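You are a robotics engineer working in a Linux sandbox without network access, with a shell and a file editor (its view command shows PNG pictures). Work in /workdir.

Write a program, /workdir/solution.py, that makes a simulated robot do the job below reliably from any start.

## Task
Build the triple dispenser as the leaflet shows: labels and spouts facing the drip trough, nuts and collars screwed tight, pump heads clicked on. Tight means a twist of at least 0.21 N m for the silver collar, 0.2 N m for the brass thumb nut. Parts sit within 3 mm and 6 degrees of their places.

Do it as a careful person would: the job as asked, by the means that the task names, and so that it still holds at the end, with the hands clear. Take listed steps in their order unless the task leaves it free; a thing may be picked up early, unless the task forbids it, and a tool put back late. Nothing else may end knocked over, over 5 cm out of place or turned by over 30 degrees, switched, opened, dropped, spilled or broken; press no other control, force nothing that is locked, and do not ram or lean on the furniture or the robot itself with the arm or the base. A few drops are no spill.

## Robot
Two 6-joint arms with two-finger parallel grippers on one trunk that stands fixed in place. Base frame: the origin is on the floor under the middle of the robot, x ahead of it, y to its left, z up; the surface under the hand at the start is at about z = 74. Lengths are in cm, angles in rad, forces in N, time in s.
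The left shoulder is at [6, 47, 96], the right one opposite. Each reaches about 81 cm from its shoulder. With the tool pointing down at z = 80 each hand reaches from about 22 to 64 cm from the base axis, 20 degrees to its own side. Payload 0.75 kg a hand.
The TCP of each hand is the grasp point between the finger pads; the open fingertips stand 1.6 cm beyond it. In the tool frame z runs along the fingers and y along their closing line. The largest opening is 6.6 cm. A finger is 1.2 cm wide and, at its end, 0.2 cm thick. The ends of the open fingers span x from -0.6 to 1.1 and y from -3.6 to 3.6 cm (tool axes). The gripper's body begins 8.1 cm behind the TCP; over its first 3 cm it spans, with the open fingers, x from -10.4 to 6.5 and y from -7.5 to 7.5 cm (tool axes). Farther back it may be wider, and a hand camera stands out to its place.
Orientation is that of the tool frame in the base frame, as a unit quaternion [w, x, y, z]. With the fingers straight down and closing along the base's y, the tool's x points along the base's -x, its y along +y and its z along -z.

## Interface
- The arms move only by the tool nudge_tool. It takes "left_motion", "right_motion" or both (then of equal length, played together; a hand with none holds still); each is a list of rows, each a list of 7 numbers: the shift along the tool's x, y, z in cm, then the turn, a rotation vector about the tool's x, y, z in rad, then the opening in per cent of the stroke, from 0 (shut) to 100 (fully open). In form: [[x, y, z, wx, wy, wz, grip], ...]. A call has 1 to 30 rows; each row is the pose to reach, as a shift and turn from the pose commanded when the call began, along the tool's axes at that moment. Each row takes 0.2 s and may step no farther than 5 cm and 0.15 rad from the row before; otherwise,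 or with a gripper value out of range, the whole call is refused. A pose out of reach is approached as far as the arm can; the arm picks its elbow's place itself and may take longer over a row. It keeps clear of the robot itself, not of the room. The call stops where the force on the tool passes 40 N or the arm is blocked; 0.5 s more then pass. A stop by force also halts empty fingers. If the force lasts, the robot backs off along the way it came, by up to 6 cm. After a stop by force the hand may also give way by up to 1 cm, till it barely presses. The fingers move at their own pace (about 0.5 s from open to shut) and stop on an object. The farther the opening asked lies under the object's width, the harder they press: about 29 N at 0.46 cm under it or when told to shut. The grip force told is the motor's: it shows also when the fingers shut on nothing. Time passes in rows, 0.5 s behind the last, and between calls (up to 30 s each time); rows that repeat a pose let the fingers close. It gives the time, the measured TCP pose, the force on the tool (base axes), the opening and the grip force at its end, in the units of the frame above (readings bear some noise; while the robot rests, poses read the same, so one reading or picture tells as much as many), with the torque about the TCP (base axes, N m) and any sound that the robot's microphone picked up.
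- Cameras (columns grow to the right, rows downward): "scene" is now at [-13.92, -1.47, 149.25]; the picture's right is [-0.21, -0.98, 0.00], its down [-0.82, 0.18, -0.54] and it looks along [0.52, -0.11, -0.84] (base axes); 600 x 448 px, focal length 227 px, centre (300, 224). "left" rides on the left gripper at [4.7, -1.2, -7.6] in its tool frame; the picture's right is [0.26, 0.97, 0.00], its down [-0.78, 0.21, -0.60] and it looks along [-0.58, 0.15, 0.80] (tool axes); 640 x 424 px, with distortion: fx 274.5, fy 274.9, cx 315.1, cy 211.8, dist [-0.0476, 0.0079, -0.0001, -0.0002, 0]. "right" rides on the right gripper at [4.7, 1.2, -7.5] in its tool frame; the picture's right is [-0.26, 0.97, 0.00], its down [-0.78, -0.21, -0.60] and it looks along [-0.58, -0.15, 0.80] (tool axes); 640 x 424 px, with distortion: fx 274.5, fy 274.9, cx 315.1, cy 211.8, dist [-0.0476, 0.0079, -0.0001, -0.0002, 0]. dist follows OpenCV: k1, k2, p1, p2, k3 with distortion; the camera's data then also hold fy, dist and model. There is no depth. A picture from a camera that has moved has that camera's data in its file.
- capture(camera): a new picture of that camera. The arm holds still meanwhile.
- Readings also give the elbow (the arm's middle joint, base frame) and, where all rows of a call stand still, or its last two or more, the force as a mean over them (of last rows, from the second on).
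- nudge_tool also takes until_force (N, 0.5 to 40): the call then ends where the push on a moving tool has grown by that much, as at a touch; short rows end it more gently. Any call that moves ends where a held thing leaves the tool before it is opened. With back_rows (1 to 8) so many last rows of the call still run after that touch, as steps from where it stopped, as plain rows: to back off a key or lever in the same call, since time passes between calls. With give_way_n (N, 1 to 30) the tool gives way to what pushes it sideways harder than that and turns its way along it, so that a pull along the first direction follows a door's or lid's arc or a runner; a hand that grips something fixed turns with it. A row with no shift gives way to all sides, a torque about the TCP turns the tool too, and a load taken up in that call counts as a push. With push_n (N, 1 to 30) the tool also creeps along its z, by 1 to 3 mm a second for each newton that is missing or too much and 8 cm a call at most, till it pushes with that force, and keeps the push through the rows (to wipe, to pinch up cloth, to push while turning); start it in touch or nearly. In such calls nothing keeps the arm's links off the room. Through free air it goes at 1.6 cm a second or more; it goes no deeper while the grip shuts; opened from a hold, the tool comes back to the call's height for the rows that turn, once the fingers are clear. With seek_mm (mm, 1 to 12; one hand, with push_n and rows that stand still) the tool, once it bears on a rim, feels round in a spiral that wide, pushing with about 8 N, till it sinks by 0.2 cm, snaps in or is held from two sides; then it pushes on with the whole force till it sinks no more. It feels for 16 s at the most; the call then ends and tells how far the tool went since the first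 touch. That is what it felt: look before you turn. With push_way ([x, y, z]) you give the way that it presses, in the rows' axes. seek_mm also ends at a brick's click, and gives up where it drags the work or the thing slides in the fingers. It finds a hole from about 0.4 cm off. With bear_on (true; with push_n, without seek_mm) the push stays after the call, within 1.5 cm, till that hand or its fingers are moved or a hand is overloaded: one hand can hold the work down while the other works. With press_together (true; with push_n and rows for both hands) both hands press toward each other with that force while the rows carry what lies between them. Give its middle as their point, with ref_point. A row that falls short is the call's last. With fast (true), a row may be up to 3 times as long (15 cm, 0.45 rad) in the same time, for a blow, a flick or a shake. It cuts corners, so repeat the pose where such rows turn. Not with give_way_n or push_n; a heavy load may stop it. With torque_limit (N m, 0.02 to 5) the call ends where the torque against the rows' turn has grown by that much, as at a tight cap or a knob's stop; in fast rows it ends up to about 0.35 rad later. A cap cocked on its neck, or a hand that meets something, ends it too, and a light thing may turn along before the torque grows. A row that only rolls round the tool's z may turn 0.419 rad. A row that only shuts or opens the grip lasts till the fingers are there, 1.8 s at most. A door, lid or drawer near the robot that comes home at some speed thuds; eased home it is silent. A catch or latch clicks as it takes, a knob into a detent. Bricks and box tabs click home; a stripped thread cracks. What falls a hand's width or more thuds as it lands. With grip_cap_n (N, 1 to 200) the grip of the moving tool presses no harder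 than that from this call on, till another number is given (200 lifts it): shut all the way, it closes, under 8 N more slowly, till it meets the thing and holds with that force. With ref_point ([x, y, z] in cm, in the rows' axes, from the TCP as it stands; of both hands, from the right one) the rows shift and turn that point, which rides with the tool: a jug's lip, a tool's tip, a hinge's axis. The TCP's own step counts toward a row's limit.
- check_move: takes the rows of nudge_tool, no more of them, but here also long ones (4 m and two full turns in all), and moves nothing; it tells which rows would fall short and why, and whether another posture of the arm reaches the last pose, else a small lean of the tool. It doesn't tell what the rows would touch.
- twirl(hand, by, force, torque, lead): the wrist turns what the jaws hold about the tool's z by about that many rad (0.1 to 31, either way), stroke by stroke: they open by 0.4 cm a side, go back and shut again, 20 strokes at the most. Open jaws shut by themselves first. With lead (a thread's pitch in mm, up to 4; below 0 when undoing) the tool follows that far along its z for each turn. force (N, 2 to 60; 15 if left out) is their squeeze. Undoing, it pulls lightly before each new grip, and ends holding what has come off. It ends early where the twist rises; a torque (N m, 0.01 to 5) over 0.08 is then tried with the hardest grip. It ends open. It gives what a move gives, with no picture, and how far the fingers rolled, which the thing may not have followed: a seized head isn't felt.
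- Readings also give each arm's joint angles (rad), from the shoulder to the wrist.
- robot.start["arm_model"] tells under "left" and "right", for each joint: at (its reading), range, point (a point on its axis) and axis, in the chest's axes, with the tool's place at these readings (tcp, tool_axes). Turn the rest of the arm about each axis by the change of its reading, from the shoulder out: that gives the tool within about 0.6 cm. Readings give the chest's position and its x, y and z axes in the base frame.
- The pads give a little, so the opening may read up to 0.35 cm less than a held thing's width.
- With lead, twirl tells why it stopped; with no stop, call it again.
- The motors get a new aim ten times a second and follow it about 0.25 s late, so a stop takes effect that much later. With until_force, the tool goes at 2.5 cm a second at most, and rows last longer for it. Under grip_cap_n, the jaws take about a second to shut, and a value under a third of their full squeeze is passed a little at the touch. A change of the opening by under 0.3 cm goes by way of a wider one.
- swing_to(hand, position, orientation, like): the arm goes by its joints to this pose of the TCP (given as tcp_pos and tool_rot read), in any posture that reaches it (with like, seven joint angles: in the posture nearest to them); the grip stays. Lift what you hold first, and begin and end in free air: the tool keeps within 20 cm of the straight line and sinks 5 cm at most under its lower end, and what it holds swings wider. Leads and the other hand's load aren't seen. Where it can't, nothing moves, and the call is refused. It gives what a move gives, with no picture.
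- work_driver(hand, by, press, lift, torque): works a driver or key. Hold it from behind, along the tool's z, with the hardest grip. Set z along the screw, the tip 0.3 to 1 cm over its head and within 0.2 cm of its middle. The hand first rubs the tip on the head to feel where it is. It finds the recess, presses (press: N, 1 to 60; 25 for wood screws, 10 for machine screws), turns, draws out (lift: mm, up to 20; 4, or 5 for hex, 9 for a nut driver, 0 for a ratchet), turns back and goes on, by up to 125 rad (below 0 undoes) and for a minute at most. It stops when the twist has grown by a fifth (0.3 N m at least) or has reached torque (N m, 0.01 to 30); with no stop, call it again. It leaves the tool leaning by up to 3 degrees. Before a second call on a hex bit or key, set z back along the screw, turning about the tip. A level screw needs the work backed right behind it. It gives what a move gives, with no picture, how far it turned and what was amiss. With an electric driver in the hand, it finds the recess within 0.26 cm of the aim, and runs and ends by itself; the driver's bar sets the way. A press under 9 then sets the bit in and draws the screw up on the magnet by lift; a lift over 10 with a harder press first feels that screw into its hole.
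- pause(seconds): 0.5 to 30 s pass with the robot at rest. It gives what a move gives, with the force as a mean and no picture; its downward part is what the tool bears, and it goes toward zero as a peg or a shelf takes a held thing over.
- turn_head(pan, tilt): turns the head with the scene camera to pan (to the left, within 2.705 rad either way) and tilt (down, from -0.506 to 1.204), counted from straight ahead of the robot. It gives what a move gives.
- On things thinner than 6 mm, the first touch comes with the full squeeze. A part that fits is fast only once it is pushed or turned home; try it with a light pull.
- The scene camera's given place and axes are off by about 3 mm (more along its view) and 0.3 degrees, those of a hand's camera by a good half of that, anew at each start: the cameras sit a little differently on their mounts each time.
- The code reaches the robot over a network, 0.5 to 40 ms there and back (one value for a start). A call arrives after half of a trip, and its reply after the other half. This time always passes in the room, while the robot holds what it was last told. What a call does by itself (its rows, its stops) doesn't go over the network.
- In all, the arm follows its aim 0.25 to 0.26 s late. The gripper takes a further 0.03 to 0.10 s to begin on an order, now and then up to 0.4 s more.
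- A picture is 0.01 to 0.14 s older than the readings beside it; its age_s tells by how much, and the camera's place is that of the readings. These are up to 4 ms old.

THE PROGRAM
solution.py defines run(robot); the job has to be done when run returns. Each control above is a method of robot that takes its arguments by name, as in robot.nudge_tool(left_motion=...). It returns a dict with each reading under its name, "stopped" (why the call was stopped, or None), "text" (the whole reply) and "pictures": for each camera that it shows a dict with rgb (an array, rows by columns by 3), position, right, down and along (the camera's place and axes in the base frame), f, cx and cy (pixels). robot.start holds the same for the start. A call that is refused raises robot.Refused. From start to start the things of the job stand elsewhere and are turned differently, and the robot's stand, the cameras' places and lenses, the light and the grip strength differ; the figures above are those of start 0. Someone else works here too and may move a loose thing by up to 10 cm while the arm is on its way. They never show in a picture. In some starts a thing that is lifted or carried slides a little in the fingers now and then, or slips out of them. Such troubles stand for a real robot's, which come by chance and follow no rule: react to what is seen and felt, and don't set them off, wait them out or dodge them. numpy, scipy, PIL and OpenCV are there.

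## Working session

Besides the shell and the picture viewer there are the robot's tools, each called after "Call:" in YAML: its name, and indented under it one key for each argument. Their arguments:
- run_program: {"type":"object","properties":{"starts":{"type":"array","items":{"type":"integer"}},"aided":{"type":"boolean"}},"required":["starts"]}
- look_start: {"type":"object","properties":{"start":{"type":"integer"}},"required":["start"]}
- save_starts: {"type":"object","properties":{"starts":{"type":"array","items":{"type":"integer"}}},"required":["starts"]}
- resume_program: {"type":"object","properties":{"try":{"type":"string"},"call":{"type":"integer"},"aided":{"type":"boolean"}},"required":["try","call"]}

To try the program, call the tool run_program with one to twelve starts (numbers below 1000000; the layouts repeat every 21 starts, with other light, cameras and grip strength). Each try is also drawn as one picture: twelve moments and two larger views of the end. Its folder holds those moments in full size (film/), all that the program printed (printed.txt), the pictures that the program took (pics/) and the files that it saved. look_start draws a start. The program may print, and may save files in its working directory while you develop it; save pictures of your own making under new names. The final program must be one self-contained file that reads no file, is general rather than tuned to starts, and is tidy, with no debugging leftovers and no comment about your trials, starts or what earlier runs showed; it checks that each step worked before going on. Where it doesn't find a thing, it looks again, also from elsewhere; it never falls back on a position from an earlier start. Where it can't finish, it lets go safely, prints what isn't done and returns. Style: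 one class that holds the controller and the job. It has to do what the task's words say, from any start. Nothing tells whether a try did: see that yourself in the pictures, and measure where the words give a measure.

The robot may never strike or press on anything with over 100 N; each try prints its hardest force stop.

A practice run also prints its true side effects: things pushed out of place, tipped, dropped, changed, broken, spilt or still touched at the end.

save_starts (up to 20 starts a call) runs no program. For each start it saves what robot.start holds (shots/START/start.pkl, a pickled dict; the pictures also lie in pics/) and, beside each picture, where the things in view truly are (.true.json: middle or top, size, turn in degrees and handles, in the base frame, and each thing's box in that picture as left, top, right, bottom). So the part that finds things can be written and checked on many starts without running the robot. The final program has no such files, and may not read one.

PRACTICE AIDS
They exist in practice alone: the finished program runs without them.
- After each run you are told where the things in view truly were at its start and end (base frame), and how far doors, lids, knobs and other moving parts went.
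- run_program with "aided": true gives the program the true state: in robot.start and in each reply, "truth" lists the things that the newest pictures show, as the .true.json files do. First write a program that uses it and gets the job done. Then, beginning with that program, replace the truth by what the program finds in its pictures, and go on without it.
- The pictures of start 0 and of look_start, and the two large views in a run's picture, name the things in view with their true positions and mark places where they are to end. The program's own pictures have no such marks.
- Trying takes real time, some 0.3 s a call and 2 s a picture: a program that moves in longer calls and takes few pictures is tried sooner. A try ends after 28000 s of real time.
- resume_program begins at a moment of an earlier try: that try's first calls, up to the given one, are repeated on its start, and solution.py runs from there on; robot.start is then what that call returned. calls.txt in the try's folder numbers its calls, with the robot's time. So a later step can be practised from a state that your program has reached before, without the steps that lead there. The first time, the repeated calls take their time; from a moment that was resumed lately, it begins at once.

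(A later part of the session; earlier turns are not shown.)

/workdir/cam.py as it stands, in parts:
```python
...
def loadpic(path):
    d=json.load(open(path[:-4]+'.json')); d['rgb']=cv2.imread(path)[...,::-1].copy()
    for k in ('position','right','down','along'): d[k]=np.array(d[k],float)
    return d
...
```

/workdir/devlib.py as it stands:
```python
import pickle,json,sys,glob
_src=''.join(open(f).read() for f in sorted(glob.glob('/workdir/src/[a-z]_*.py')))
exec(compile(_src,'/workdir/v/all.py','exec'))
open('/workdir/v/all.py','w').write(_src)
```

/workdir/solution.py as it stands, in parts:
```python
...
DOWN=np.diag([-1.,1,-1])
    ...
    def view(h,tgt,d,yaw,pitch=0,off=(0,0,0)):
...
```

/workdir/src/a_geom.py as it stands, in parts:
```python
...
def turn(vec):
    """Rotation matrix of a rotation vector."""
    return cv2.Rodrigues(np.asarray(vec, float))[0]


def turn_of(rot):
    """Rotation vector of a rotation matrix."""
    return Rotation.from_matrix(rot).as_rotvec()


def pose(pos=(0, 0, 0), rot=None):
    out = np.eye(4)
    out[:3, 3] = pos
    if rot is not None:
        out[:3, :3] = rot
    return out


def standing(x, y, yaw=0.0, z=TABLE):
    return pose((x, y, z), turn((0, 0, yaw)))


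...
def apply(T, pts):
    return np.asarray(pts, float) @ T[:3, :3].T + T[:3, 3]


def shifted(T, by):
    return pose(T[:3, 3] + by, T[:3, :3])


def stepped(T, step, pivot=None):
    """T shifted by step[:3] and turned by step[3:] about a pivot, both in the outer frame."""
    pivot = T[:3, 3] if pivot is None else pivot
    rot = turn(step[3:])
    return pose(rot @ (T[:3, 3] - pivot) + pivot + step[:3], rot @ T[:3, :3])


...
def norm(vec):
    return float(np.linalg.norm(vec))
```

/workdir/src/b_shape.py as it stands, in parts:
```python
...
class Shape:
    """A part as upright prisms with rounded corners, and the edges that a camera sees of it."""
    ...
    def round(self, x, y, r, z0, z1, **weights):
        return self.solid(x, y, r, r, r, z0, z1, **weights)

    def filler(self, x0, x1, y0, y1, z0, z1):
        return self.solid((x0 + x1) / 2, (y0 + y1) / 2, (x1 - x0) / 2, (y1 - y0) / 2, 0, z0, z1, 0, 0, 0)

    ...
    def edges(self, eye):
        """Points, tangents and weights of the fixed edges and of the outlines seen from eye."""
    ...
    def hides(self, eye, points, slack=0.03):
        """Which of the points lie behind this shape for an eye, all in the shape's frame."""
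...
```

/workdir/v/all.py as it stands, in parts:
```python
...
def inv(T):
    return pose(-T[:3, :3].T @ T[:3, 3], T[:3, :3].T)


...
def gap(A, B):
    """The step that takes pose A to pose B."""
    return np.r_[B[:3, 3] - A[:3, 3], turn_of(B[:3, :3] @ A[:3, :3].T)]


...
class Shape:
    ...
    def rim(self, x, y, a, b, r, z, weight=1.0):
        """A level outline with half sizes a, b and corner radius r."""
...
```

```bash
cd /workdir; cat > src/d_view.py <<'E'


# ------------------------------------------------------------------ pictures

class View:
    """A picture with its lens, its pose and its colour gradients."""

    def __init__(self, picture):
        self.rgb = picture["rgb"]
        self.size = self.rgb.shape[1::-1]
        self.focal = np.array([picture["f"], picture.get("fy", picture["f"])])
        self.centre = np.array([picture["cx"], picture["cy"]])
        self.dist = np.array(picture.get("dist", np.zeros(5)), float)
        u, _, vt = np.linalg.svd(np.c_[picture["right"], picture["down"], picture["along"]])
        self.T = pose(picture["position"], u @ vt)
        self.smooth = cv2.GaussianBlur(self.rgb.astype(np.float32), (0, 0), 0.7)
        self.gx = cv2.Sobel(self.smooth, cv2.CV_32F, 1, 0, ksize=3, scale=1 / 8)
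        self.gy = cv2.Sobel(self.smooth, cv2.CV_32F, 0, 1, ksize=3, scale=1 / 8)
        self.level = cv2.GaussianBlur(self.smooth.mean(2), (0, 0), 1.5) + 25
        self.free = np.zeros(self.rgb.shape[:2], np.uint8)
        self.free[3:-3, 3:-3] = 1

    def pixels(self, local):
        """Pixels of points given in the camera's frame."""
        flat = local[:, :2] / np.maximum(local[:, 2:], 0.3)
        r2 = np.minimum((flat ** 2).sum(1, keepdims=True), 4.0)
        return self.centre + self.focal * flat * (1 + self.dist[0] * r2 + self.dist[1] * r2 * r2)

    def project(self, points):
        return self.pixels(apply(inv(self.T), np.atleast_2d(points)))

    def rays(self, pixels):
        """Directions through pixels, in the base frame."""
        bent = (np.atleast_2d(pixels) - self.centre) / self.focal
        flat = bent
        for _ in range(5):
            r2 = (flat ** 2).sum(1, keepdims=True)
            flat = bent / (1 + self.dist[0] * r2 + self.dist[1] * r2 * r2)
        return np.c_[flat, np.ones(len(flat))] @ self.T[:3, :3].T

    def on_level(self, pixels, z):
        rays = self.rays(pixels)
        return self.T[:3, 3] + rays * ((z - self.T[2, 3]) / rays[:, 2:])

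    def shows(self, pixels):
        col, row = np.round(pixels).astype(int).T
        inside = (col >= 0) & (col < self.size[0]) & (row >= 0) & (row < self.size[1])
        return inside & (self.free[np.clip(row, 0, self.size[1] - 1), np.clip(col, 0, self.size[0] - 1)] > 0)

    @staticmethod
    def sample(image, pixels):
        grid = np.ascontiguousarray(pixels, np.float32).reshape(len(pixels), -1, 2)
        out = cv2.remap(image, grid, None, cv2.INTER_LINEAR, borderMode=cv2.BORDER_CONSTANT)
        return out.reshape(pixels.shape[:-1] + image.shape[2:])

    def contrast(self, pixels, normals):
        """Contrast of an edge with these normals, less that of edges across it."""
        gx, gy = self.sample(self.gx, pixels), self.sample(self.gy, pixels)
        nx, ny = (normals[:, k].astype(np.float32).reshape((-1,) + (1,) * (gx.ndim - 1)) for k in (0, 1))
        across, along = gx * nx + gy * ny, gy * nx - gx * ny
        return across, along

    def edge_steps(self, pixels, normals, reach):
        """Offsets along each normal, and the edge contrast at each of them."""
        offsets = np.arange(-np.ceil(reach) - 1, np.ceil(reach) + 1.1, 0.5 if reach < 5 else 1.0)
        line = pixels[:, None] + offsets[:, None] * normals[:, None]
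        side = np.c_[-normals[:, 1], normals[:, 0]][:, None] * 1.2
        across, along = self.contrast(np.stack([line - side, line, line + side], 2), normals)
        across, along = (np.sqrt((g.mean(2) ** 2).mean(-1)) for g in (across, along))
        return offsets, across, along, line

    def nearest_edges(self, pixels, normals, reach):
        """For each pixel the offset of the likeliest edge along its normal, and how clear it is (0 to 1)."""
        offsets, across, along, line = self.edge_steps(pixels, normals, reach)
        left, mid, right = across[:, :-2], across[:, 1:-1], across[:, 2:]
        peak = (mid >= left) & (mid > right) & (self.sample(self.free, line[:, 1:-1]) > 0)
        strength = np.maximum(mid - 1.2 * along[:, 1:-1], 0) / (self.sample(self.level, line[:, 1:-1]) + 1)
        clear = strength ** 2 / (strength ** 2 + FAINT ** 2)
        merit = peak * clear * strength ** 0.25 * np.exp(-0.5 * (offsets[1:-1] / (0.6 * reach)) ** 2)
        best = merit.argmax(1)
        rows = np.arange(len(pixels))
        a, b, c = left[rows, best], mid[rows, best], right[rows, best]
        fine = 0.5 * (a - c) / np.minimum(a - 2 * b + c, -1e-6) * (offsets[1] - offsets[0])
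        return offsets[1:-1][best] + np.clip(fine, -1, 1), (peak * clear)[rows, best]


FAINT = 0.012


def outline(view, shape, T, blockers=()):
    """The edge points of a shape at pose T that the view shows: points, pixels, normals, weights."""
    eye = view.T[:3, 3]
    local_eye = apply(inv(T), eye)
    local, tangents, weights = shape.edges(local_eye)
    points = apply(T, local)
    seen = apply(inv(view.T), points)
    pixels = view.pixels(seen)
    ahead = view.pixels(seen + 0.02 * tangents @ (view.T[:3, :3].T @ T[:3, :3]).T) - pixels
    length = np.hypot(*ahead.T)
    keep = np.flatnonzero((seen[:, 2] > 1) & view.shows(pixels) & (length > 1e-4))
    if len(shape.solids):
        keep = keep[~shape.hides(local_eye, local[keep])]
    for other, at in blockers:
        back = inv(at)
        keep = keep[~other.hides(apply(back, eye), apply(back, points[keep]), -0.08)]
    normals = np.c_[-ahead[keep, 1], ahead[keep, 0]] / length[keep, None]
    slant = np.minimum(1, length[keep] * seen[keep, 2] / (0.02 * view.focal[0]) * 1.5)
    return points[keep], pixels[keep], normals, weights[keep] * slant


def pull(view, points, normals, pivot):
    """How far edge points move along their normals for a step of their body about a pivot."""
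    seen = apply(inv(view.T), points)
    scale = normals * view.focal / seen[:, 2:]
    force = np.c_[scale, -(scale * seen[:, :2]).sum(1) / seen[:, 2]] @ view.T[:3, :3].T
    return np.c_[force, np.cross(points - pivot, force)]
E
cat > ba.py <<'E'
from devlib import *
def openmask(v,h):
    P=[np.array([(0,280),(60,259),(220,170),(234,195),(189,424),(0,424)]),np.array([(396,125),(640,140),(640,424),(542,424),(397,156)])]
    for p in P:
        if h=='left': p=np.c_[630-p[:,0],p[:,1]]; p[p[:,0]<0,0]=0; p[p[:,0]>=630,0]=640
        cv2.fillPoly(v.free,[p.astype(np.int32)],0)
def coarse(v,items,R=36,angs=(-.06,-.04,-.02,0,.02,.04,.06)):
    "turn the camera so that the items' edges match"
    best=None;T0=v.T.copy()
    o=[outline(v,s,T) for s,T in items]
    px=np.vstack([a[1] for a in o]);n=np.vstack([a[2] for a in o]);w=np.concatenate([a[3] for a in o])
    if len(px)<20: return 0
    k=np.linspace(0,len(px)-1,min(200,len(px))).astype(int);px,n,w=px[k],n[k],w[k]
    g=np.arange(-R,R+1,2.);sh=np.stack(np.meshgrid(g,g),-1).reshape(-1,2);c=px.mean(0)
    for a in angs:
        M=turn((0,0,a))[:2,:2];P=(px-c)@M.T+c
        G=P[:,None]+sh
        ac,al=v.contrast(G,n@M.T);s=np.maximum(np.sqrt((ac**2).mean(-1))-1.2*np.sqrt((al**2).mean(-1)),0)/(v.sample(v.level,G)+1)*v.sample(v.free,G)
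        sc=(s/(s+.03)*w[:,None]).sum(0)/w.sum();i=sc.argmax()
        if best is None or sc[i]>best[0]: best=(sc[i],P+sh[i])
    A=v.rays(px);B=v.rays(best[1]);A/=np.linalg.norm(A,axis=1)[:,None];B/=np.linalg.norm(B,axis=1)[:,None]
    v.T[:3,:3]=Rotation.align_vectors(A,B)[0].as_matrix()@v.T[:3,:3]
    return best[0]
def fitcam(v,items,reaches=(8,6,4,3,2,2,1.5),sp=1.,sr=.06):
    T0=v.T.copy()
    for r in reaches:
        o=[outline(v,s,T,[b for b in items if b[1] is not T]) for s,T in items]
        X,px,n,w=(np.concatenate([a[i] for a in o]) for i in range(4))
        d,c=v.nearest_edges(px,n,r);J=-pull(v,X,n,v.T[:3,3]);P=np.diag([sp**-2]*3+[sr**-2]*3);x=np.zeros(6)
        for it in range(4):
            e=d-J@x;W=w*c/(1+(e/(.3*r))**2)**2/(.3*r)**2*.3
            x=np.linalg.solve(J.T@(J*W[:,None])+P,J.T@(W*d)+P@gap(v.T,T0))
        v.T=stepped(v.T,x)
    return len(px),float((w*c*(abs(e)<1)).sum()/w.sum()),float(np.median(abs(e)))
def draw(v,items,sc=2,g=.6,crop=None):
    im=(255*(v.rgb[...,::-1]/255.)**g).astype(np.uint8)
    im=cv2.resize(im,None,fx=sc,fy=sc,interpolation=cv2.INTER_CUBIC)
    allp=[]
    for s,T in items:
        X,px,n,w=outline(v,s,T,[b for b in items if b[1] is not T]);allp.append(px)
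        for p in px: cv2.circle(im,tuple(np.round(((p+.5)*sc-.5)*8).astype(int)),8,(0,0,255),-1,cv2.LINE_AA,3)
    if crop:
        c=np.vstack(allp).mean(0)*sc
        im=cv2.getRectSubPix(im,crop,tuple(map(float,np.round(c))))
    return im
def sheet(ims,n,name='v/a.png'):
    ims=list(ims)
    while len(ims)%n: ims.append(ims[0]*0)
    cv2.imwrite(name,np.vstack([np.hstack(ims[i:i+n]) for i in range(0,len(ims),n)]))
def fitparams(make,P,free,obs,reaches=(3,2,2,1.5,1.5),sp=1.,sr=.06,verbose=True):
    "obs: list of (view,T,others); adjusts shape parameters and the cameras together"
    P=dict(P)
    for r in reaches:
        S=make(**P);Sd=[make(**{**P,k:P[k]+1e-4}) for k in free]
        H=np.eye(len(free))*4;b=np.zeros(len(free));keep=[]
        for v,T,others in obs:
            eye=apply(inv(T),v.T[:3,3]);L=S.edges(eye)[0]
            X,px,n,w=outline(v,S,T,others)
            if len(X)==0: continue
            LX=apply(T,L);idx=[np.argmin(((LX-x)**2).sum(1)) for x in X]
            F=pull(v,X,n,v.T[:3,3]);Jp=[]
            for s in Sd:
                L2=s.edges(eye)[0]
                Jp.append((((L2-L)[idx]@T[:3,:3].T)*F[:,:3]).sum(1)/1e-4 if L2.shape==L.shape else 0*w)
            Jp=np.array(Jp).T
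            for s2,T2 in others:
                X2,px2,n2,w2=outline(v,s2,T2,[(S,T)])
                if len(X2): F=np.vstack([F,pull(v,X2,n2,v.T[:3,3])]);Jp=np.vstack([Jp,np.zeros((len(X2),len(free)))]);px=np.vstack([px,px2]);n=np.vstack([n,n2]);w=np.r_[w,w2]
            d,c=v.nearest_edges(px,n,r);W=w*c/(1+(d/(.4*r))**2)**2
            Jc=-F;Pc=np.diag([sp**-2]*3+[sr**-2]*3);Hc=Jc.T@(Jc*W[:,None])+Pc;Hx=Jc.T@(Jp*W[:,None]);bc=Jc.T@(W*d)
            if hasattr(v,'T0'): bc+=Pc@gap(v.T,v.T0)
            H+=Jp.T@(Jp*W[:,None])-Hx.T@np.linalg.solve(Hc,Hx);b+=Jp.T@(W*d)-Hx.T@np.linalg.solve(Hc,bc);keep.append((v,Hc,Hx,bc))
        x=np.linalg.solve(H,b)
        for k,dx in zip(free,x): P[k]+=dx
        for v,Hc,Hx,bc in keep: v.T=stepped(v.T,np.linalg.solve(Hc,bc-Hx@x))
    if verbose: print({k:(round(P[k],3),round(s,3)) for k,s in zip(free,np.sqrt(np.diag(np.linalg.inv(H))))})
    return P
E
cat > t1.py <<'E'
from ba import *
# rack frame: x along the row, y toward the back (away from the trough)
def rack(A=14.8,B=6.25,H=2.0,py=2.05,pa=2.7,pb=2.7,sp=7.0,pz=1.0,ty=-3.5,ta=10.1,tb=1.9,tz=1.0,rx=13.,ry=2.05,rr=.42,top=12.5):
    s=Shape()
    s.filler(-A,A,-B,B,0,min(pz,tz))
    for y0,y1 in ((-B,ty-tb),(ty+tb,py-pb),(py+pb,B)): s.filler(-A,A,y0,y1,0,H)
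    for x0,x1 in ((-A,-sp-pa),(-sp+pa,-pa),(pa,sp-pa),(sp+pa,A)): s.filler(x0,x1,ty+tb,B,0,H)
    for x0,x1 in ((-A,-ta),(ta,A)): s.filler(x0,x1,-B,B,0,H)
    s.rim(0,0,A,B,0,H).rim(0,0,A,B,0,0.0)
    s.rim(0,ty,ta,tb,0,H).rim(0,ty,ta,tb,0,tz,.5)
    for k in (-1,0,1): s.rim(k*sp,py,pa,pb,0,H).rim(k*sp,py,pa,pb,0,pz,.5)
    for k in (-1,1): s.round(k*rx,ry,rr,H,top,foot=0)
    return s
import inspect
P={k:v.default for k,v in inspect.signature(rack).parameters.items()}
st,log=pickle.load(open('runs/004_start0/log.pkl','rb'))
T=standing(43.5,-12.2,-np.pi/2);obs=[]
for i in list(range(0,19))+[22,34,35,38,39,41,42]:
    v=View(log[i]['pic']);openmask(v,log[i]['h']);v.T0=v.T.copy();v.i=i
    it=[(rack(**P),T)];sc=coarse(v,it);r=fitcam(v,it);print(i,round(sc,2),r)
    if r[1]>.35: obs.append((v,T,[]))
free=[k for k in P if k not in('A',)]
P=fitparams(rack,P,free,obs,(4,3,3,2,2,2,1.5,1.5))
for v,_,_ in obs:
    r=fitcam(v,[(rack(**P),T)],(2,1.5));g=gap(v.T0,v.T);l=log[v.i];tcp=np.array(l['r'][l['h']+'_tcp_pos'])
    print(v.i,l['h'],np.round(r,2),'tcp',np.round(apply(v.T@inv(v.T0),tcp)-tcp,2),'rot',np.round(np.degrees(g[3:]),2),l['r'][l['h']+'_joint angles'])
sheet([draw(v,[(rack(**P),T)],1.5) for v,_,_ in obs if v.i in (2,3,6,15)],2)
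E
python3 t1.py
```

```text
0 0.61 (1030, 0.7201144817967321, 0.4305111013339906)
1 0.61 (879, 0.7108811581445026, 0.34428853991326996)
2 0.61 (948, 0.6345618535903848, 0.638946257324806)
3 0.6 (918, 0.6815949234378705, 0.36748527847678825)
4 0.67 (920, 0.6812823733302446, 0.35938261121424575)
5 0.72 (772, 0.7821179721653213, 0.5562448603528798)
6 0.68 (670, 0.7675902329473836, 0.2598482780688305)
7 0.65 (763, 0.6971659229733237, 0.5286251681658825)
8 0.69 (671, 0.7661594317412221, 0.27682354310515633)
9 0.68 (946, 0.6618034033253293, 0.34048861270446373)
10 0.66 (767, 0.7436975409442756, 0.34910454664867985)
11 0.62 (686, 0.7923434723137971, 0.3371128158370629)
12 0.61 (955, 0.7011940606069883, 0.38212171302457815)
13 0.56 (512, 0.6402075718586252, 0.4774463192820164)
14 0.56 (348, 0.6853395755677101, 0.2347363394507687)
15 0.5 (631, 0.6146995000231791, 0.6476038635918571)
16 0.62 (732, 0.6954123610397022, 0.5781765957545326)
17 0.59 (635, 0.6677738030099776, 0.45072685816709374)
18 0.59 (638, 0.7248517095728373, 0.29264886664109013)
22 0.61 (957, 0.69970744347651, 0.2030478287378506)
34 0.59 (862, 0.680696962676339, 0.3985806879722913)
35 0.66 (715, 0.8149016329598587, 0.3038591878650829)
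38 0.47 (677, 0.6740874482131608, 0.421082513721622)
39 0.57 (419, 0.703185994857994, 0.27859497157994423)
41 0.61 (1022, 0.7143414036853452, 0.42699171564815747)
42 0.59 (554, 0.7239362917713595, 0.252966528385443)
{'B': (np.float64(6.251), np.float64(0.003)), 'H': (np.float64(1.865), np.float64(0.014)), 'py': (np.float64(2.233), np.float64(0.003)), 'pa': (np.float64(2.714), np.float64(0.002)), 'pb': (np.float64(2.709), np.float64(0.003)), 'sp': (np.float64(7.004), np.float64(0.003)), 'pz': (np.float64(0.522), np.float64(0.016)), 'ty': (np.float64(-3.46), np.float64(0.003)), 'ta': (np.float64(10.122), np.float64(0.005)), 'tb': (np.float64(1.917), np.float64(0.002)), 'tz': (np.float64(0.53), np.float64(0.017)), 'rx': (np.float64(12.805), np.float64(0.009)), 'ry': (np.float64(2.263), np.float64(0.007)), 'rr': (np.float64(0.382), np.float64(0.002)), 'top': (np.float64(12.339), np.float64(0.025))}
0 right [1.027e+03 9.500e-01 1.000e-01] tcp [ 0.23 -0.01 -0.22] rot [-0.62 -0.26  2.59] [0.775, 0.51, 0.0, 1.063, 0.0, 1.588, 0.77]
1 right [8.62e+02 9.60e-01 8.00e-02] tcp [ 0.18  0.02 -0.24] rot [-0.59 -0.16  2.87] [0.773, 0.546, 0.0, 1.257, 0.0, 1.351, 0.771]
2 right [9.44e+02 8.70e-01 2.20e-01] tcp [ 0.12  0.08 -0.3 ] rot [-0.17 -0.19  2.23] [0.649, 0.993, 0.0, 0.377, 0.171, 2.0, 0.707]
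3 right [9.09e+02 9.20e-01 1.20e-01] tcp [ 0.21  0.   -0.17] rot [-1.01 -0.41  2.9 ] [1.007, 0.267, 0.0, 1.677, -0.332, 1.065, 1.147]
4 right [9.48e+02 9.30e-01 9.00e-02] tcp [ 0.06 -0.06 -0.25] rot [-0.57 -0.17  2.73] [0.778, 0.52, 0.0, 1.178, -0.003, 1.461, 0.082]
5 right [7.73e+02 8.90e-01 1.20e-01] tcp [ 0.   -0.24 -0.25] rot [-0.49 -0.07  2.75] [0.777, 0.522, 0.0, 1.176, 0.0, 1.463, -0.794]
6 right [6.84e+02 8.40e-01 1.70e-01] tcp [ 0.03 -0.38 -0.25] rot [-0.65 -0.06  2.73] [0.777, 0.522, 0.0, 1.176, 0.0, 1.463, -1.663]
7 right [7.53e+02 8.80e-01 1.80e-01] tcp [ 0.2  -0.42 -0.22] rot [-0.79 -0.05  2.72] [0.777, 0.522, 0.0, 1.176, 0.0, 1.463, -2.365]
8 right [6.88e+02 8.40e-01 1.60e-01] tcp [ 0.03 -0.39 -0.24] rot [-0.64 -0.04  2.72] [0.777, 0.524, 0.0, 1.175, 0.0, 1.463, -1.672]
9 right [9.46e+02 9.30e-01 8.00e-02] tcp [ 0.05 -0.04 -0.23] rot [-0.52 -0.16  2.73] [0.777, 0.524, 0.0, 1.175, 0.0, 1.464, 0.072]
10 right [7.66e+02 9.60e-01 1.10e-01] tcp [ 0.35 -0.07 -0.22] rot [-0.72 -0.26  2.77] [0.775, 0.524, 0.0, 1.175, 0.0, 1.464, 1.56]
11 right [6.4e+02 9.0e-01 1.1e-01] tcp [ 0.41 -0.18 -0.27] rot [-1.03 -0.22  2.76] [0.775, 0.524, 0.0, 1.175, 0.002, 1.463, 2.339]
12 right [9.38e+02 9.60e-01 9.00e-02] tcp [ 0.22  0.01 -0.23] rot [-0.6  -0.21  2.74] [0.775, 0.524, 0.0, 1.175, 0.002, 1.463, 0.777]
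13 right [5.08e+02 9.30e-01 1.00e-01] tcp [ 0.13  0.04 -0.37] rot [-0.66 -0.08  3.06] [0.529, 0.38, 0.0, 1.621, 0.003, 1.175, 0.531]
14 right [3.28e+02 9.30e-01 1.10e-01] tcp [ 0.35  0.18 -0.22] rot [-1.55  0.42  3.06] [0.744, 0.133, 0.0, 2.152, -0.812, 0.564, 1.375]
15 right [6.2e+02 9.1e-01 1.1e-01] tcp [ 0.1   0.1  -0.24] rot [-0.58 -0.14  3.07] [0.752, 0.707, 0.0, 1.3, 0.0, 1.152, 0.752]
16 right [7.32e+02 9.50e-01 1.30e-01] tcp [ 0.23 -0.03 -0.18] rot [-0.45 -0.18  3.01] [0.949, 0.335, 0.0, 1.635, 0.002, 1.199, 0.948]
17 right [6.3e+02 9.6e-01 1.4e-01] tcp [ 0.13  0.01 -0.23] rot [-0.4  -0.2   3.25] [0.948, 0.45, 0.0, 1.749, 0.0, 0.951, 0.948]
18 right [6.37e+02 9.20e-01 1.50e-01] tcp [-0.02 -0.29 -0.18] rot [-0.32  0.03  3.11] [0.949, 0.347, 0.0, 1.665, -0.002, 1.171, -0.616]
22 right [9.51e+02 9.20e-01 1.20e-01] tcp [-0.06 -0.24 -0.37] rot [-0.61  0.25  3.28] [0.478, -0.07, 0.0, 2.251, -0.003, 0.986, -0.813]
34 right [8.54e+02 7.70e-01 1.70e-01] tcp [-0.04 -0.05 -0.28] rot [-1.1   0.61  2.73] [0.12, 0.503, 0.0, 1.21, -0.003, 1.447, -1.449]
35 right [7.11e+02 9.00e-01 9.00e-02] tcp [ 0.34 -0.1  -0.47] rot [-0.86  0.4   2.65] [0.236, -0.183, 0.0, 1.794, 0.0, 1.553, 0.234]
38 left [6.68e+02 9.00e-01 1.30e-01] tcp [-0.12  0.05 -0.07] rot [-1.44  1.59 -0.77] [0.841, 0.642, 0.0, 0.888, -0.005, 1.634, 0.833]
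39 left [4.17e+02 8.10e-01 1.80e-01] tcp [-0.07 -0.02  0.01] rot [-1.29  1.92 -0.4 ] [0.84, 0.674, 0.0, 1.121, -0.002, 1.361, 0.686]
41 left [1.017e+03 8.700e-01 2.200e-01] tcp [-0.2   0.17 -0.01] rot [-1.41  1.67 -0.41] [0.84, 0.653, 0.0, 1.101, -0.003, 1.407, -0.887]
42 left [5.56e+02 8.80e-01 1.20e-01] tcp [-0.29  0.09 -0.06] rot [-1.46  1.32 -0.68] [0.84, 0.654, 0.0, 0.89, -0.003, 1.632, -0.04]
```

View /workdir/v/a.png

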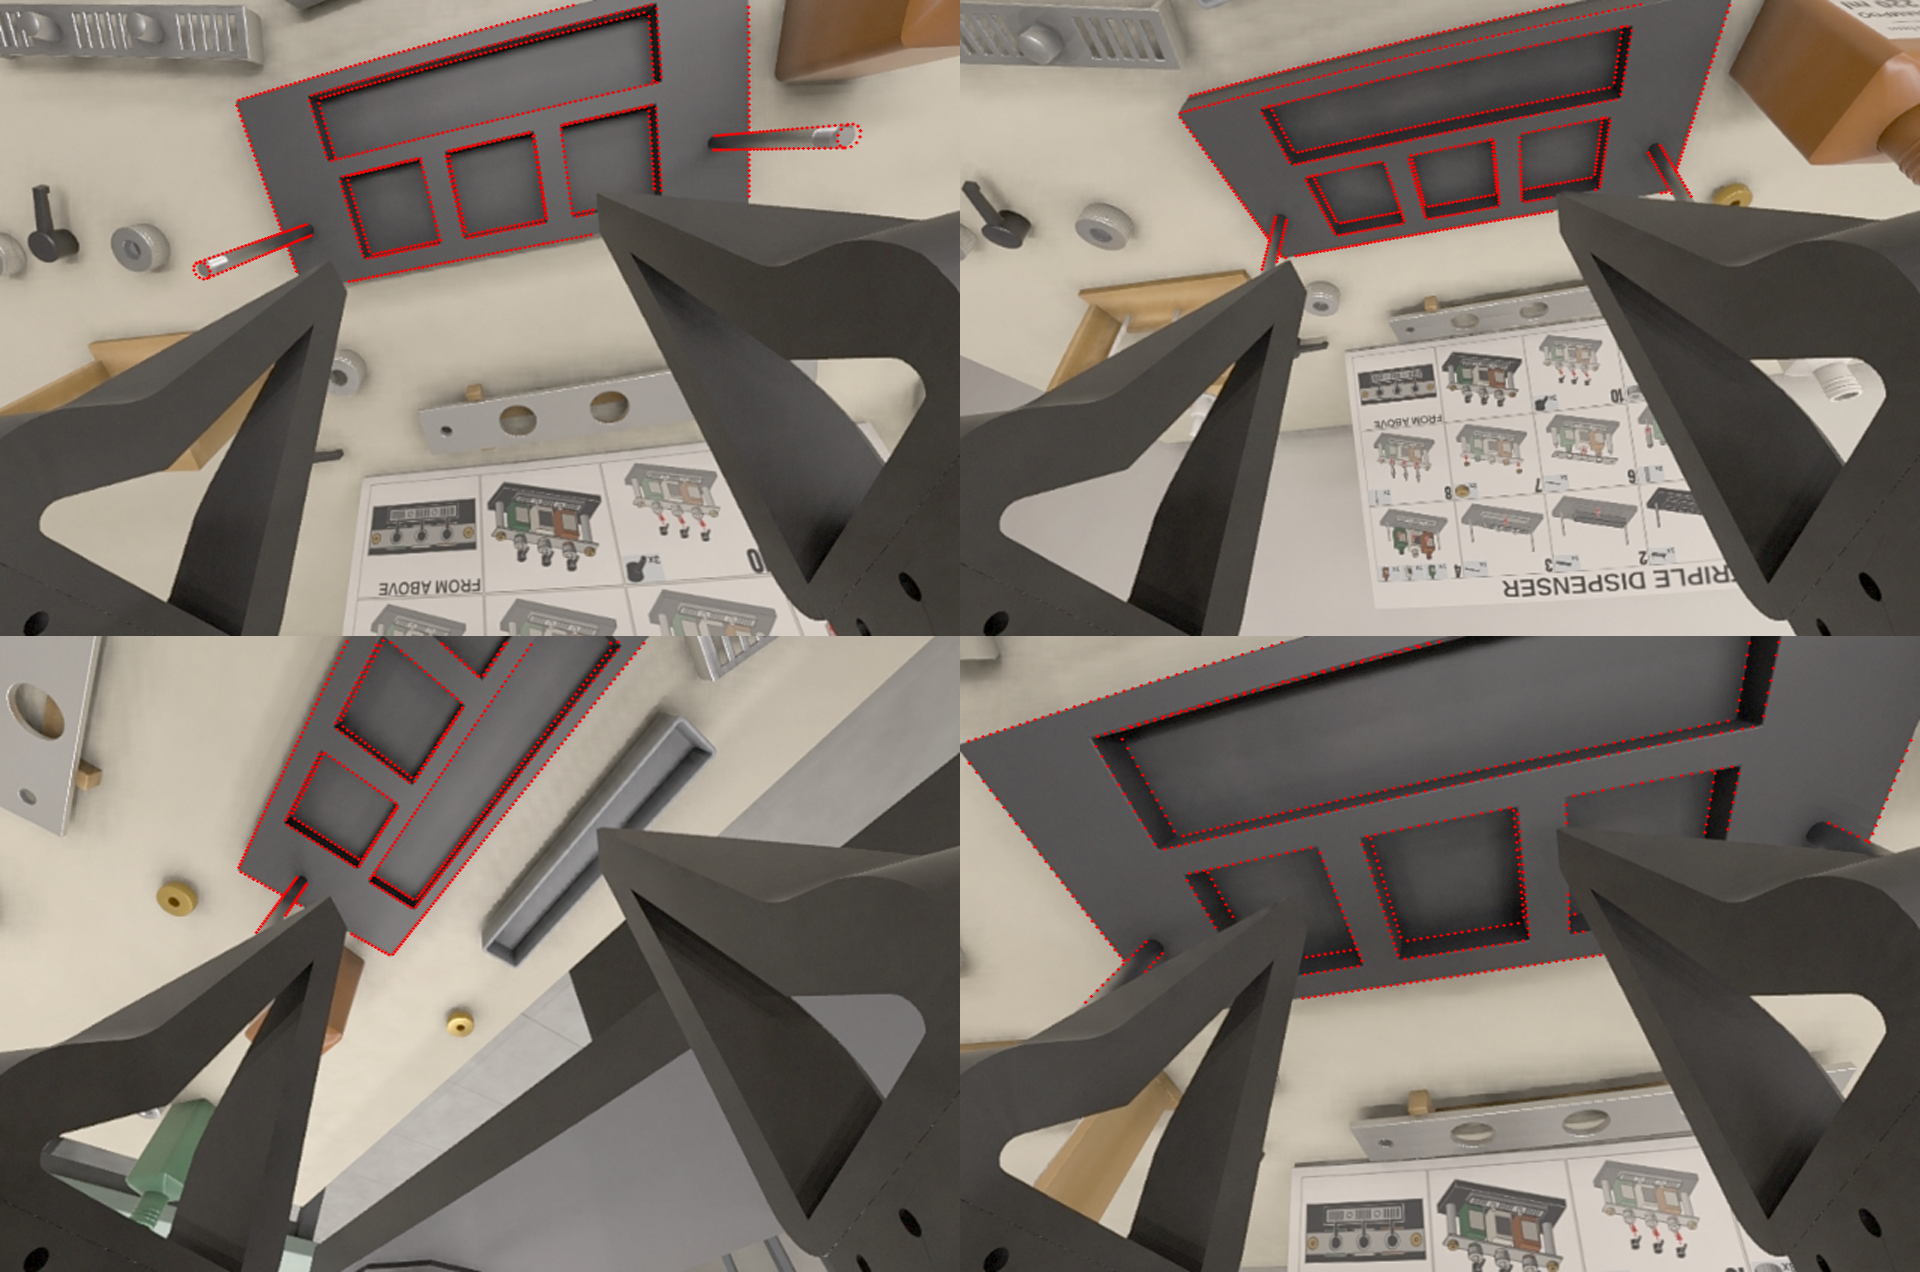

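```bash
cd /workdir; cat > src/e_kin.py <<'E'


# ------------------------------------------------------------------ arm geometry

UPPER, FORE, HAND, CRANK = 30.59, 30.0, 19.97, 0.196
SHOULDER = {"left": np.array([6.0, 47.0, 96.0]), "right": np.array([6.0, -47.0, 96.0])}


def joints_of(hand, readings):
    """The six joint angles, with the left arm's counted like the right arm's."""
    q = np.delete(np.asarray(readings, float), 2)
    return q * (-1, 1, 1, -1, 1, -1) if hand == "left" else q


def tool_at(hand, q):
    base, fore = turn((0, 0, q[0])), turn((0, q[1] + q[2], 0))
    rot = base @ fore @ turn((0, 0, q[3])) @ turn((0, q[4], 0)) @ turn((0, 0, q[5]))
    wrist = base @ (UPPER * turn((0, q[1] + CRANK, 0))[:, 2] + FORE * fore[:, 2])
    return pose(SHOULDER[hand] + wrist + HAND * rot[:, 2], rot)


def joints_for(hand, T):
    """Joint angles that put the tool at T, elbow up; None where it is out of reach."""
    wrist = T[:3, 3] - HAND * T[:3, 2] - SHOULDER[hand]
    span = norm(wrist)
    if not 12 < span < UPPER + FORE:
        return None
    bend = np.arccos((span ** 2 - UPPER ** 2 - FORE ** 2) / (2 * UPPER * FORE))
    upper = np.arccos(wrist[2] / span) - np.arctan2(FORE * np.sin(bend), UPPER + FORE * np.cos(bend))
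    base = np.arctan2(wrist[1], wrist[0])
    rest = (turn((0, 0, base)) @ turn((0, upper + bend, 0))).T @ T[:3, :3]
    return np.array([base, upper - CRANK, bend + CRANK, np.arctan2(rest[1, 2], rest[0, 2]),
                     np.arccos(np.clip(rest[2, 2], -1, 1)), np.arctan2(rest[2, 1], -rest[2, 0])])
E
cat > build.py <<'E'
import glob,sys
parts=sorted(glob.glob('/workdir/src/[a-z]_*.py'))
src=''.join(open(f).read() for f in parts)
for extra in sys.argv[1:]: src+='\n\n'+open(extra).read()
open('/workdir/solution.py','w').write(src)
E
mkdir -p exp; cat > exp/fric.py <<'E'
import pickle
def quat(R):
    x,y,z,w=Rotation.from_matrix(R).as_quat(); return [float(w),float(x),float(y),float(z)]
def run(robot):
    log=[];pics=[]
    cmd={}
    def rec(h,tag,r):
        log.append(dict(h=h,tag=tag,cmd=cmd[h].copy(),r={k:v for k,v in r.items() if k not in('pictures','truth')}))
    def swing(h,T):
        r=robot.swing_to(hand=h,position=T[:3,3].tolist(),orientation=quat(T[:3,:3]));cmd[h]=T.copy();rec(h,'swing',r)
    def go(h,Ts,tag,grip=100,**kw):
        rows=[]
        for T in Ts:
            D=inv(cmd[h])@T;rows.append([*map(float,D[:3,3]),*map(float,turn_of(D[:3,:3])),grip])
        r=robot.nudge_tool(**{h+'_motion':rows},**kw);cmd[h]=Ts[-1].copy();rec(h,tag,r)
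        return r
    def line(h,T,tag,step=3,**kw):
        g=gap(cmd[h],T);n=int(np.ceil(max(norm(g[:3])/step,norm(g[3:])/.12,1)))
        return go(h,[stepped(cmd[h],g*(k+1)/n) for k in range(n)],tag,**kw)
    swing('left',pose((40,45,105),DOWN))
    h='right'
    swing(h,pose((42,-25,96),DOWN))
    for k in range(4): rec(h,'pause',robot.pause(seconds=1))
    for ax in range(3):
        e=np.eye(3)[ax]
        for s in (1,-1):
            for k in range(8): r=line(h,shifted(cmd[h],s*.2*e),f'ax{ax}')
    print(r.keys(),r['text'])
    for s in (1,-1):
        for k in range(5): line(h,stepped(cmd[h],np.r_[0,0,0,0,0,s*.005]),f'yaw')
    rng=np.random.default_rng(0)
    c=cmd[h].copy()
    for k in range(16):
        line(h,stepped(c,np.r_[rng.normal(0,1.5,3),rng.normal(0,.03,3)]),'rand');rec(h,'pause',robot.pause(seconds=1))
    for p in [(30,-45,100),(55,-45,95),(50,-15,95),(28,-5,95),(28,-60,85)]:
        line(h,pose(p,DOWN),'far')
        for k in range(5): line(h,stepped(pose(p,DOWN),np.r_[rng.normal(0,1,3),rng.normal(0,.03,3)]),'rand')
    for h,p in (('right',(30,-62,82)),('left',(42,52,82))):
        line(h,pose(np.add(p,(0,0,12)),DOWN),'far');line(h,pose(p,DOWN),'far')
        for g in (100,80,60,45,30,15,0):
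            r=go(h,[cmd[h]]*2,'grip',grip=g);c=robot.capture(camera=h)
            pics.append(dict(h=h,pic=c['pictures'][h],r=log[-1]['r']));print(g,r[h+'_grip_width'],r[h+'_gripper_force'])
        line(h,pose(np.add(p,(0,0,15)),DOWN),'far')
    h='right'
    line(h,pose((35,-25,95),DOWN),'far')
    line(h,pose((41.5,-12.2,92),DOWN),'far',grip=0)
    line(h,pose((40.2,-12.2,80),DOWN),'far',grip=0)
    r=line(h,pose((40.2,-12.2,75),DOWN),'touch',grip=0,until_force=6,step=.5);print(r['text'],r['stopped'])
    r=line(h,shifted(cmd[h],(0,0,.4)),'up',grip=0);print(r['text'])
    for k in range(6):
        r=line(h,shifted(cmd[h],(-1,0,0)),'pull',grip=0,step=.5);print(r['right_tcp_pos'],r['right_ft_force'],r['stopped'])
    pics.append(dict(h=h,pic=robot.capture(camera=h)['pictures'][h],r=log[-1]['r']))
    line(h,shifted(cmd[h],(1,0,0)),'pull',grip=0)
    line(h,shifted(cmd[h],(0,0,15)),'up',grip=0)
    pickle.dump((robot.start,pics),open('log.pkl','wb'));pickle.dump(log,open('mv.pkl','wb'))
E
python3 build.py exp/fric.py
```

```text
(no output)
```

Call:
run_program:
  starts: [0]

```text
start 0: the program ran to its end; ended at 165 s after 174 calls; force stops 0; side effects: none; picture: runs/005_start0/film.png
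truly, at the start (base frame, cm): dispenser rack middle [43.5, -12.2, 80.2], turned -90.0 degrees; shampoo bottle middle [41.1, 8.0, 80.3], turned -99.0 degrees; white pump middle [55.4, -35.7, 81.5], turned 86.0 degrees; conditioner bottle middle [67.8, 19.1, 80.3], turned -175.0 degrees; white pump middle [55.0, -41.2, 81.5], turned 86.0 degrees; body wash bottle middle [43.3, 37.8, 80.3], turned -125.0 degrees; white pump middle [54.5, -46.6, 81.5], turned 86.0 degrees; spacer sleeve middle [34.4, 33.1, 78.3], turned 102.0 degrees; spacer sleeve middle [47.5, 24.7, 78.3], turned 85.0 degrees; lock bar middle [63.0, -7.0, 75.6], turned -89.0 degrees; drip trough middle [30.8, -12.3, 75.3], turned -87.0 degrees; drip grid middle [31.3, -33.9, 75.7], turned -106.0 degrees; silver collar middle [57.1, -27.0, 74.9], turned -100.0 degrees; black pump head middle [64.5, -32.5, 75.0], turned 179.0 degrees; silver collar middle [42.0, -52.9, 74.9], turned -157.0 degrees; black pump head middle [32.5, -52.5, 75.0], turned -21.0 degrees
truly, at the end (base frame, cm): dispenser rack middle [40.2, -12.7, 80.2], turned -90.0 degrees; shampoo bottle middle [41.1, 8.0, 80.3], turned -99.0 degrees; white pump middle [55.4, -35.7, 81.5], turned 86.0 degrees; conditioner bottle middle [67.8, 19.1, 80.3], turned -175.0 degrees; white pump middle [55.0, -41.2, 81.5], turned 86.0 degrees; body wash bottle middle [43.3, 37.8, 80.3], turned -125.0 degrees; white pump middle [54.5, -46.6, 81.5], turned 86.0 degrees; spacer sleeve middle [34.4, 33.1, 78.3], turned 102.0 degrees; spacer sleeve middle [47.5, 24.7, 78.3], turned 85.0 degrees; lock bar middle [63.0, -7.0, 75.6], turned -89.0 degrees; drip trough middle [30.8, -12.3, 75.3], turned -87.0 degrees; drip grid middle [30.6, -33.9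, 75.7], turned -101.0 degrees; black pump head middle [64.5, -32.5, 75.0], turned 179.0 degrees; silver collar middle [42.0, -52.9, 74.9], turned -157.0 degrees; black pump head middle [32.5, -52.5, 75.0], turned -21.0 degrees; silver collar middle [44.2, -39.4, 74.9], turned 18.0 degrees
01]
chest axes: [[1.0, 0.0, 0.0], [0.0, 1.0, 0.0], [0.0, 0.0, 1.0]]
head pan, tilt: [-0.213, 1.004]
100 6.62 0.0
80 5.29 0.1
60 3.99 0.1
45 2.99 0.1
30 1.99 0.1
15 0.99 0.1
0 0.0 23.4
100 6.61 0.0
80 5.28 0.0
60 3.99 0.0
45 3.0 0.2
30 2.02 0.1
15 1.0 0.1
0 0.01 22.2
clock: 155.8
left_tcp_pos: [41.71, 51.9, 95.99]
left_tool_rot: [-0.014, 0.002, 1.0, -0.001]
left_ft_force: [0.4, 0.6, -0.2]
left_wrist_torque: [-0.08, 0.06, 0.0]
left_grip_width: 6.58
left_gripper_force: 0.1
left_joint angles: [-0.136, 0.075, 0.0, 1.82, -0.002, 1.276, -0.14]
left_elbow: [14.01, 47.95, 125.45]
right_tcp_pos: [40.12, -12.44, 76.26]
right_tool_rot: [-0.003, 0.0, 1.0, -0.006]
right_ft_force: [0.7, 2.1, 2.4]
right_wrist_torque: [-0.01, -0.05, 0.0]
right_grip_width: 0.0
right_gripper_force: 23.1
right_joint angles: [0.792, 0.744, 0.0, 1.463, -0.002, 0.949, 0.794]
right_elbow: [23.3, -29.26, 114.16]
right joints allow a turn about the tool's z of: [2.269, -3.84]
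chest position: [-0.01, -0.01, 96.01]
chest axes: [[1.0, 0.0, 0.0001], [0.0, 1.0, 0.0], [-0.0001, 0.0, 1.0]]
head pan, tilt: [-0.213, 1.004]
stopped in row 9 (right hand): the force on the tool changed by as much as was asked; the commanded pose now lies on the row's line, as far along as the tool got stopped in row 9 (right hand): the force on the tool changed by as much as was asked; the commanded pose now lies on the row's line, as far along as the tool got
clock: 156.7
left_tcp_pos: [41.71, 51.9, 95.98]
left_tool_rot: [-0.014, 0.002, 1.0, -0.001]
left_ft_force: [0.2, 0.4, 0.6]
left_wrist_torque: [-0.09, 0.08, 0.04]
left_grip_width: 6.58
left_gripper_force: 0.0
left_joint angles: [-0.136, 0.075, 0.0, 1.82, -0.002, 1.276, -0.14]
left_elbow: [14.01, 47.95, 125.45]
right_tcp_pos: [39.95, -12.6, 76.27]
right_tool_rot: [-0.006, 0.0, 1.0, -0.008]
right_ft_force: [2.5, 2.0, -2.3]
right_wrist_torque: [0.05, -0.09, 0.01]
right_grip_width: 0.0
right_gripper_force: 22.8
right_joint angles: [0.792, 0.74, 0.0, 1.468, -0.002, 0.953, 0.792]
right_elbow: [23.4, -29.26, 113.81]
right joints allow a turn about the tool's z of: [2.269, -3.84]
chest position: [-0.01, -0.01, 96.01]
chest axes: [[1.0, 0.0, 0.0], [0.0, 1.0, 0.0], [0.0, 0.0, 1.0]]
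head pan, tilt: [-0.213, 1.004]
[39.29, -12.97, 76.28] [4.8, 3.5, 1.2] None
[39.01, -13.2, 76.35] [10.8, 5.9, -4.3] None
[38.45, -13.53, 76.49] [12.1, 6.4, -2.4] None
[37.85, -13.68, 76.67] [12.3, 4.1, -1.4] None
[37.12, -13.81, 76.71] [12.8, 3.5, -2.1] None
[36.43, -13.87, 76.74] [14.0, 2.8, -1.3] None
```

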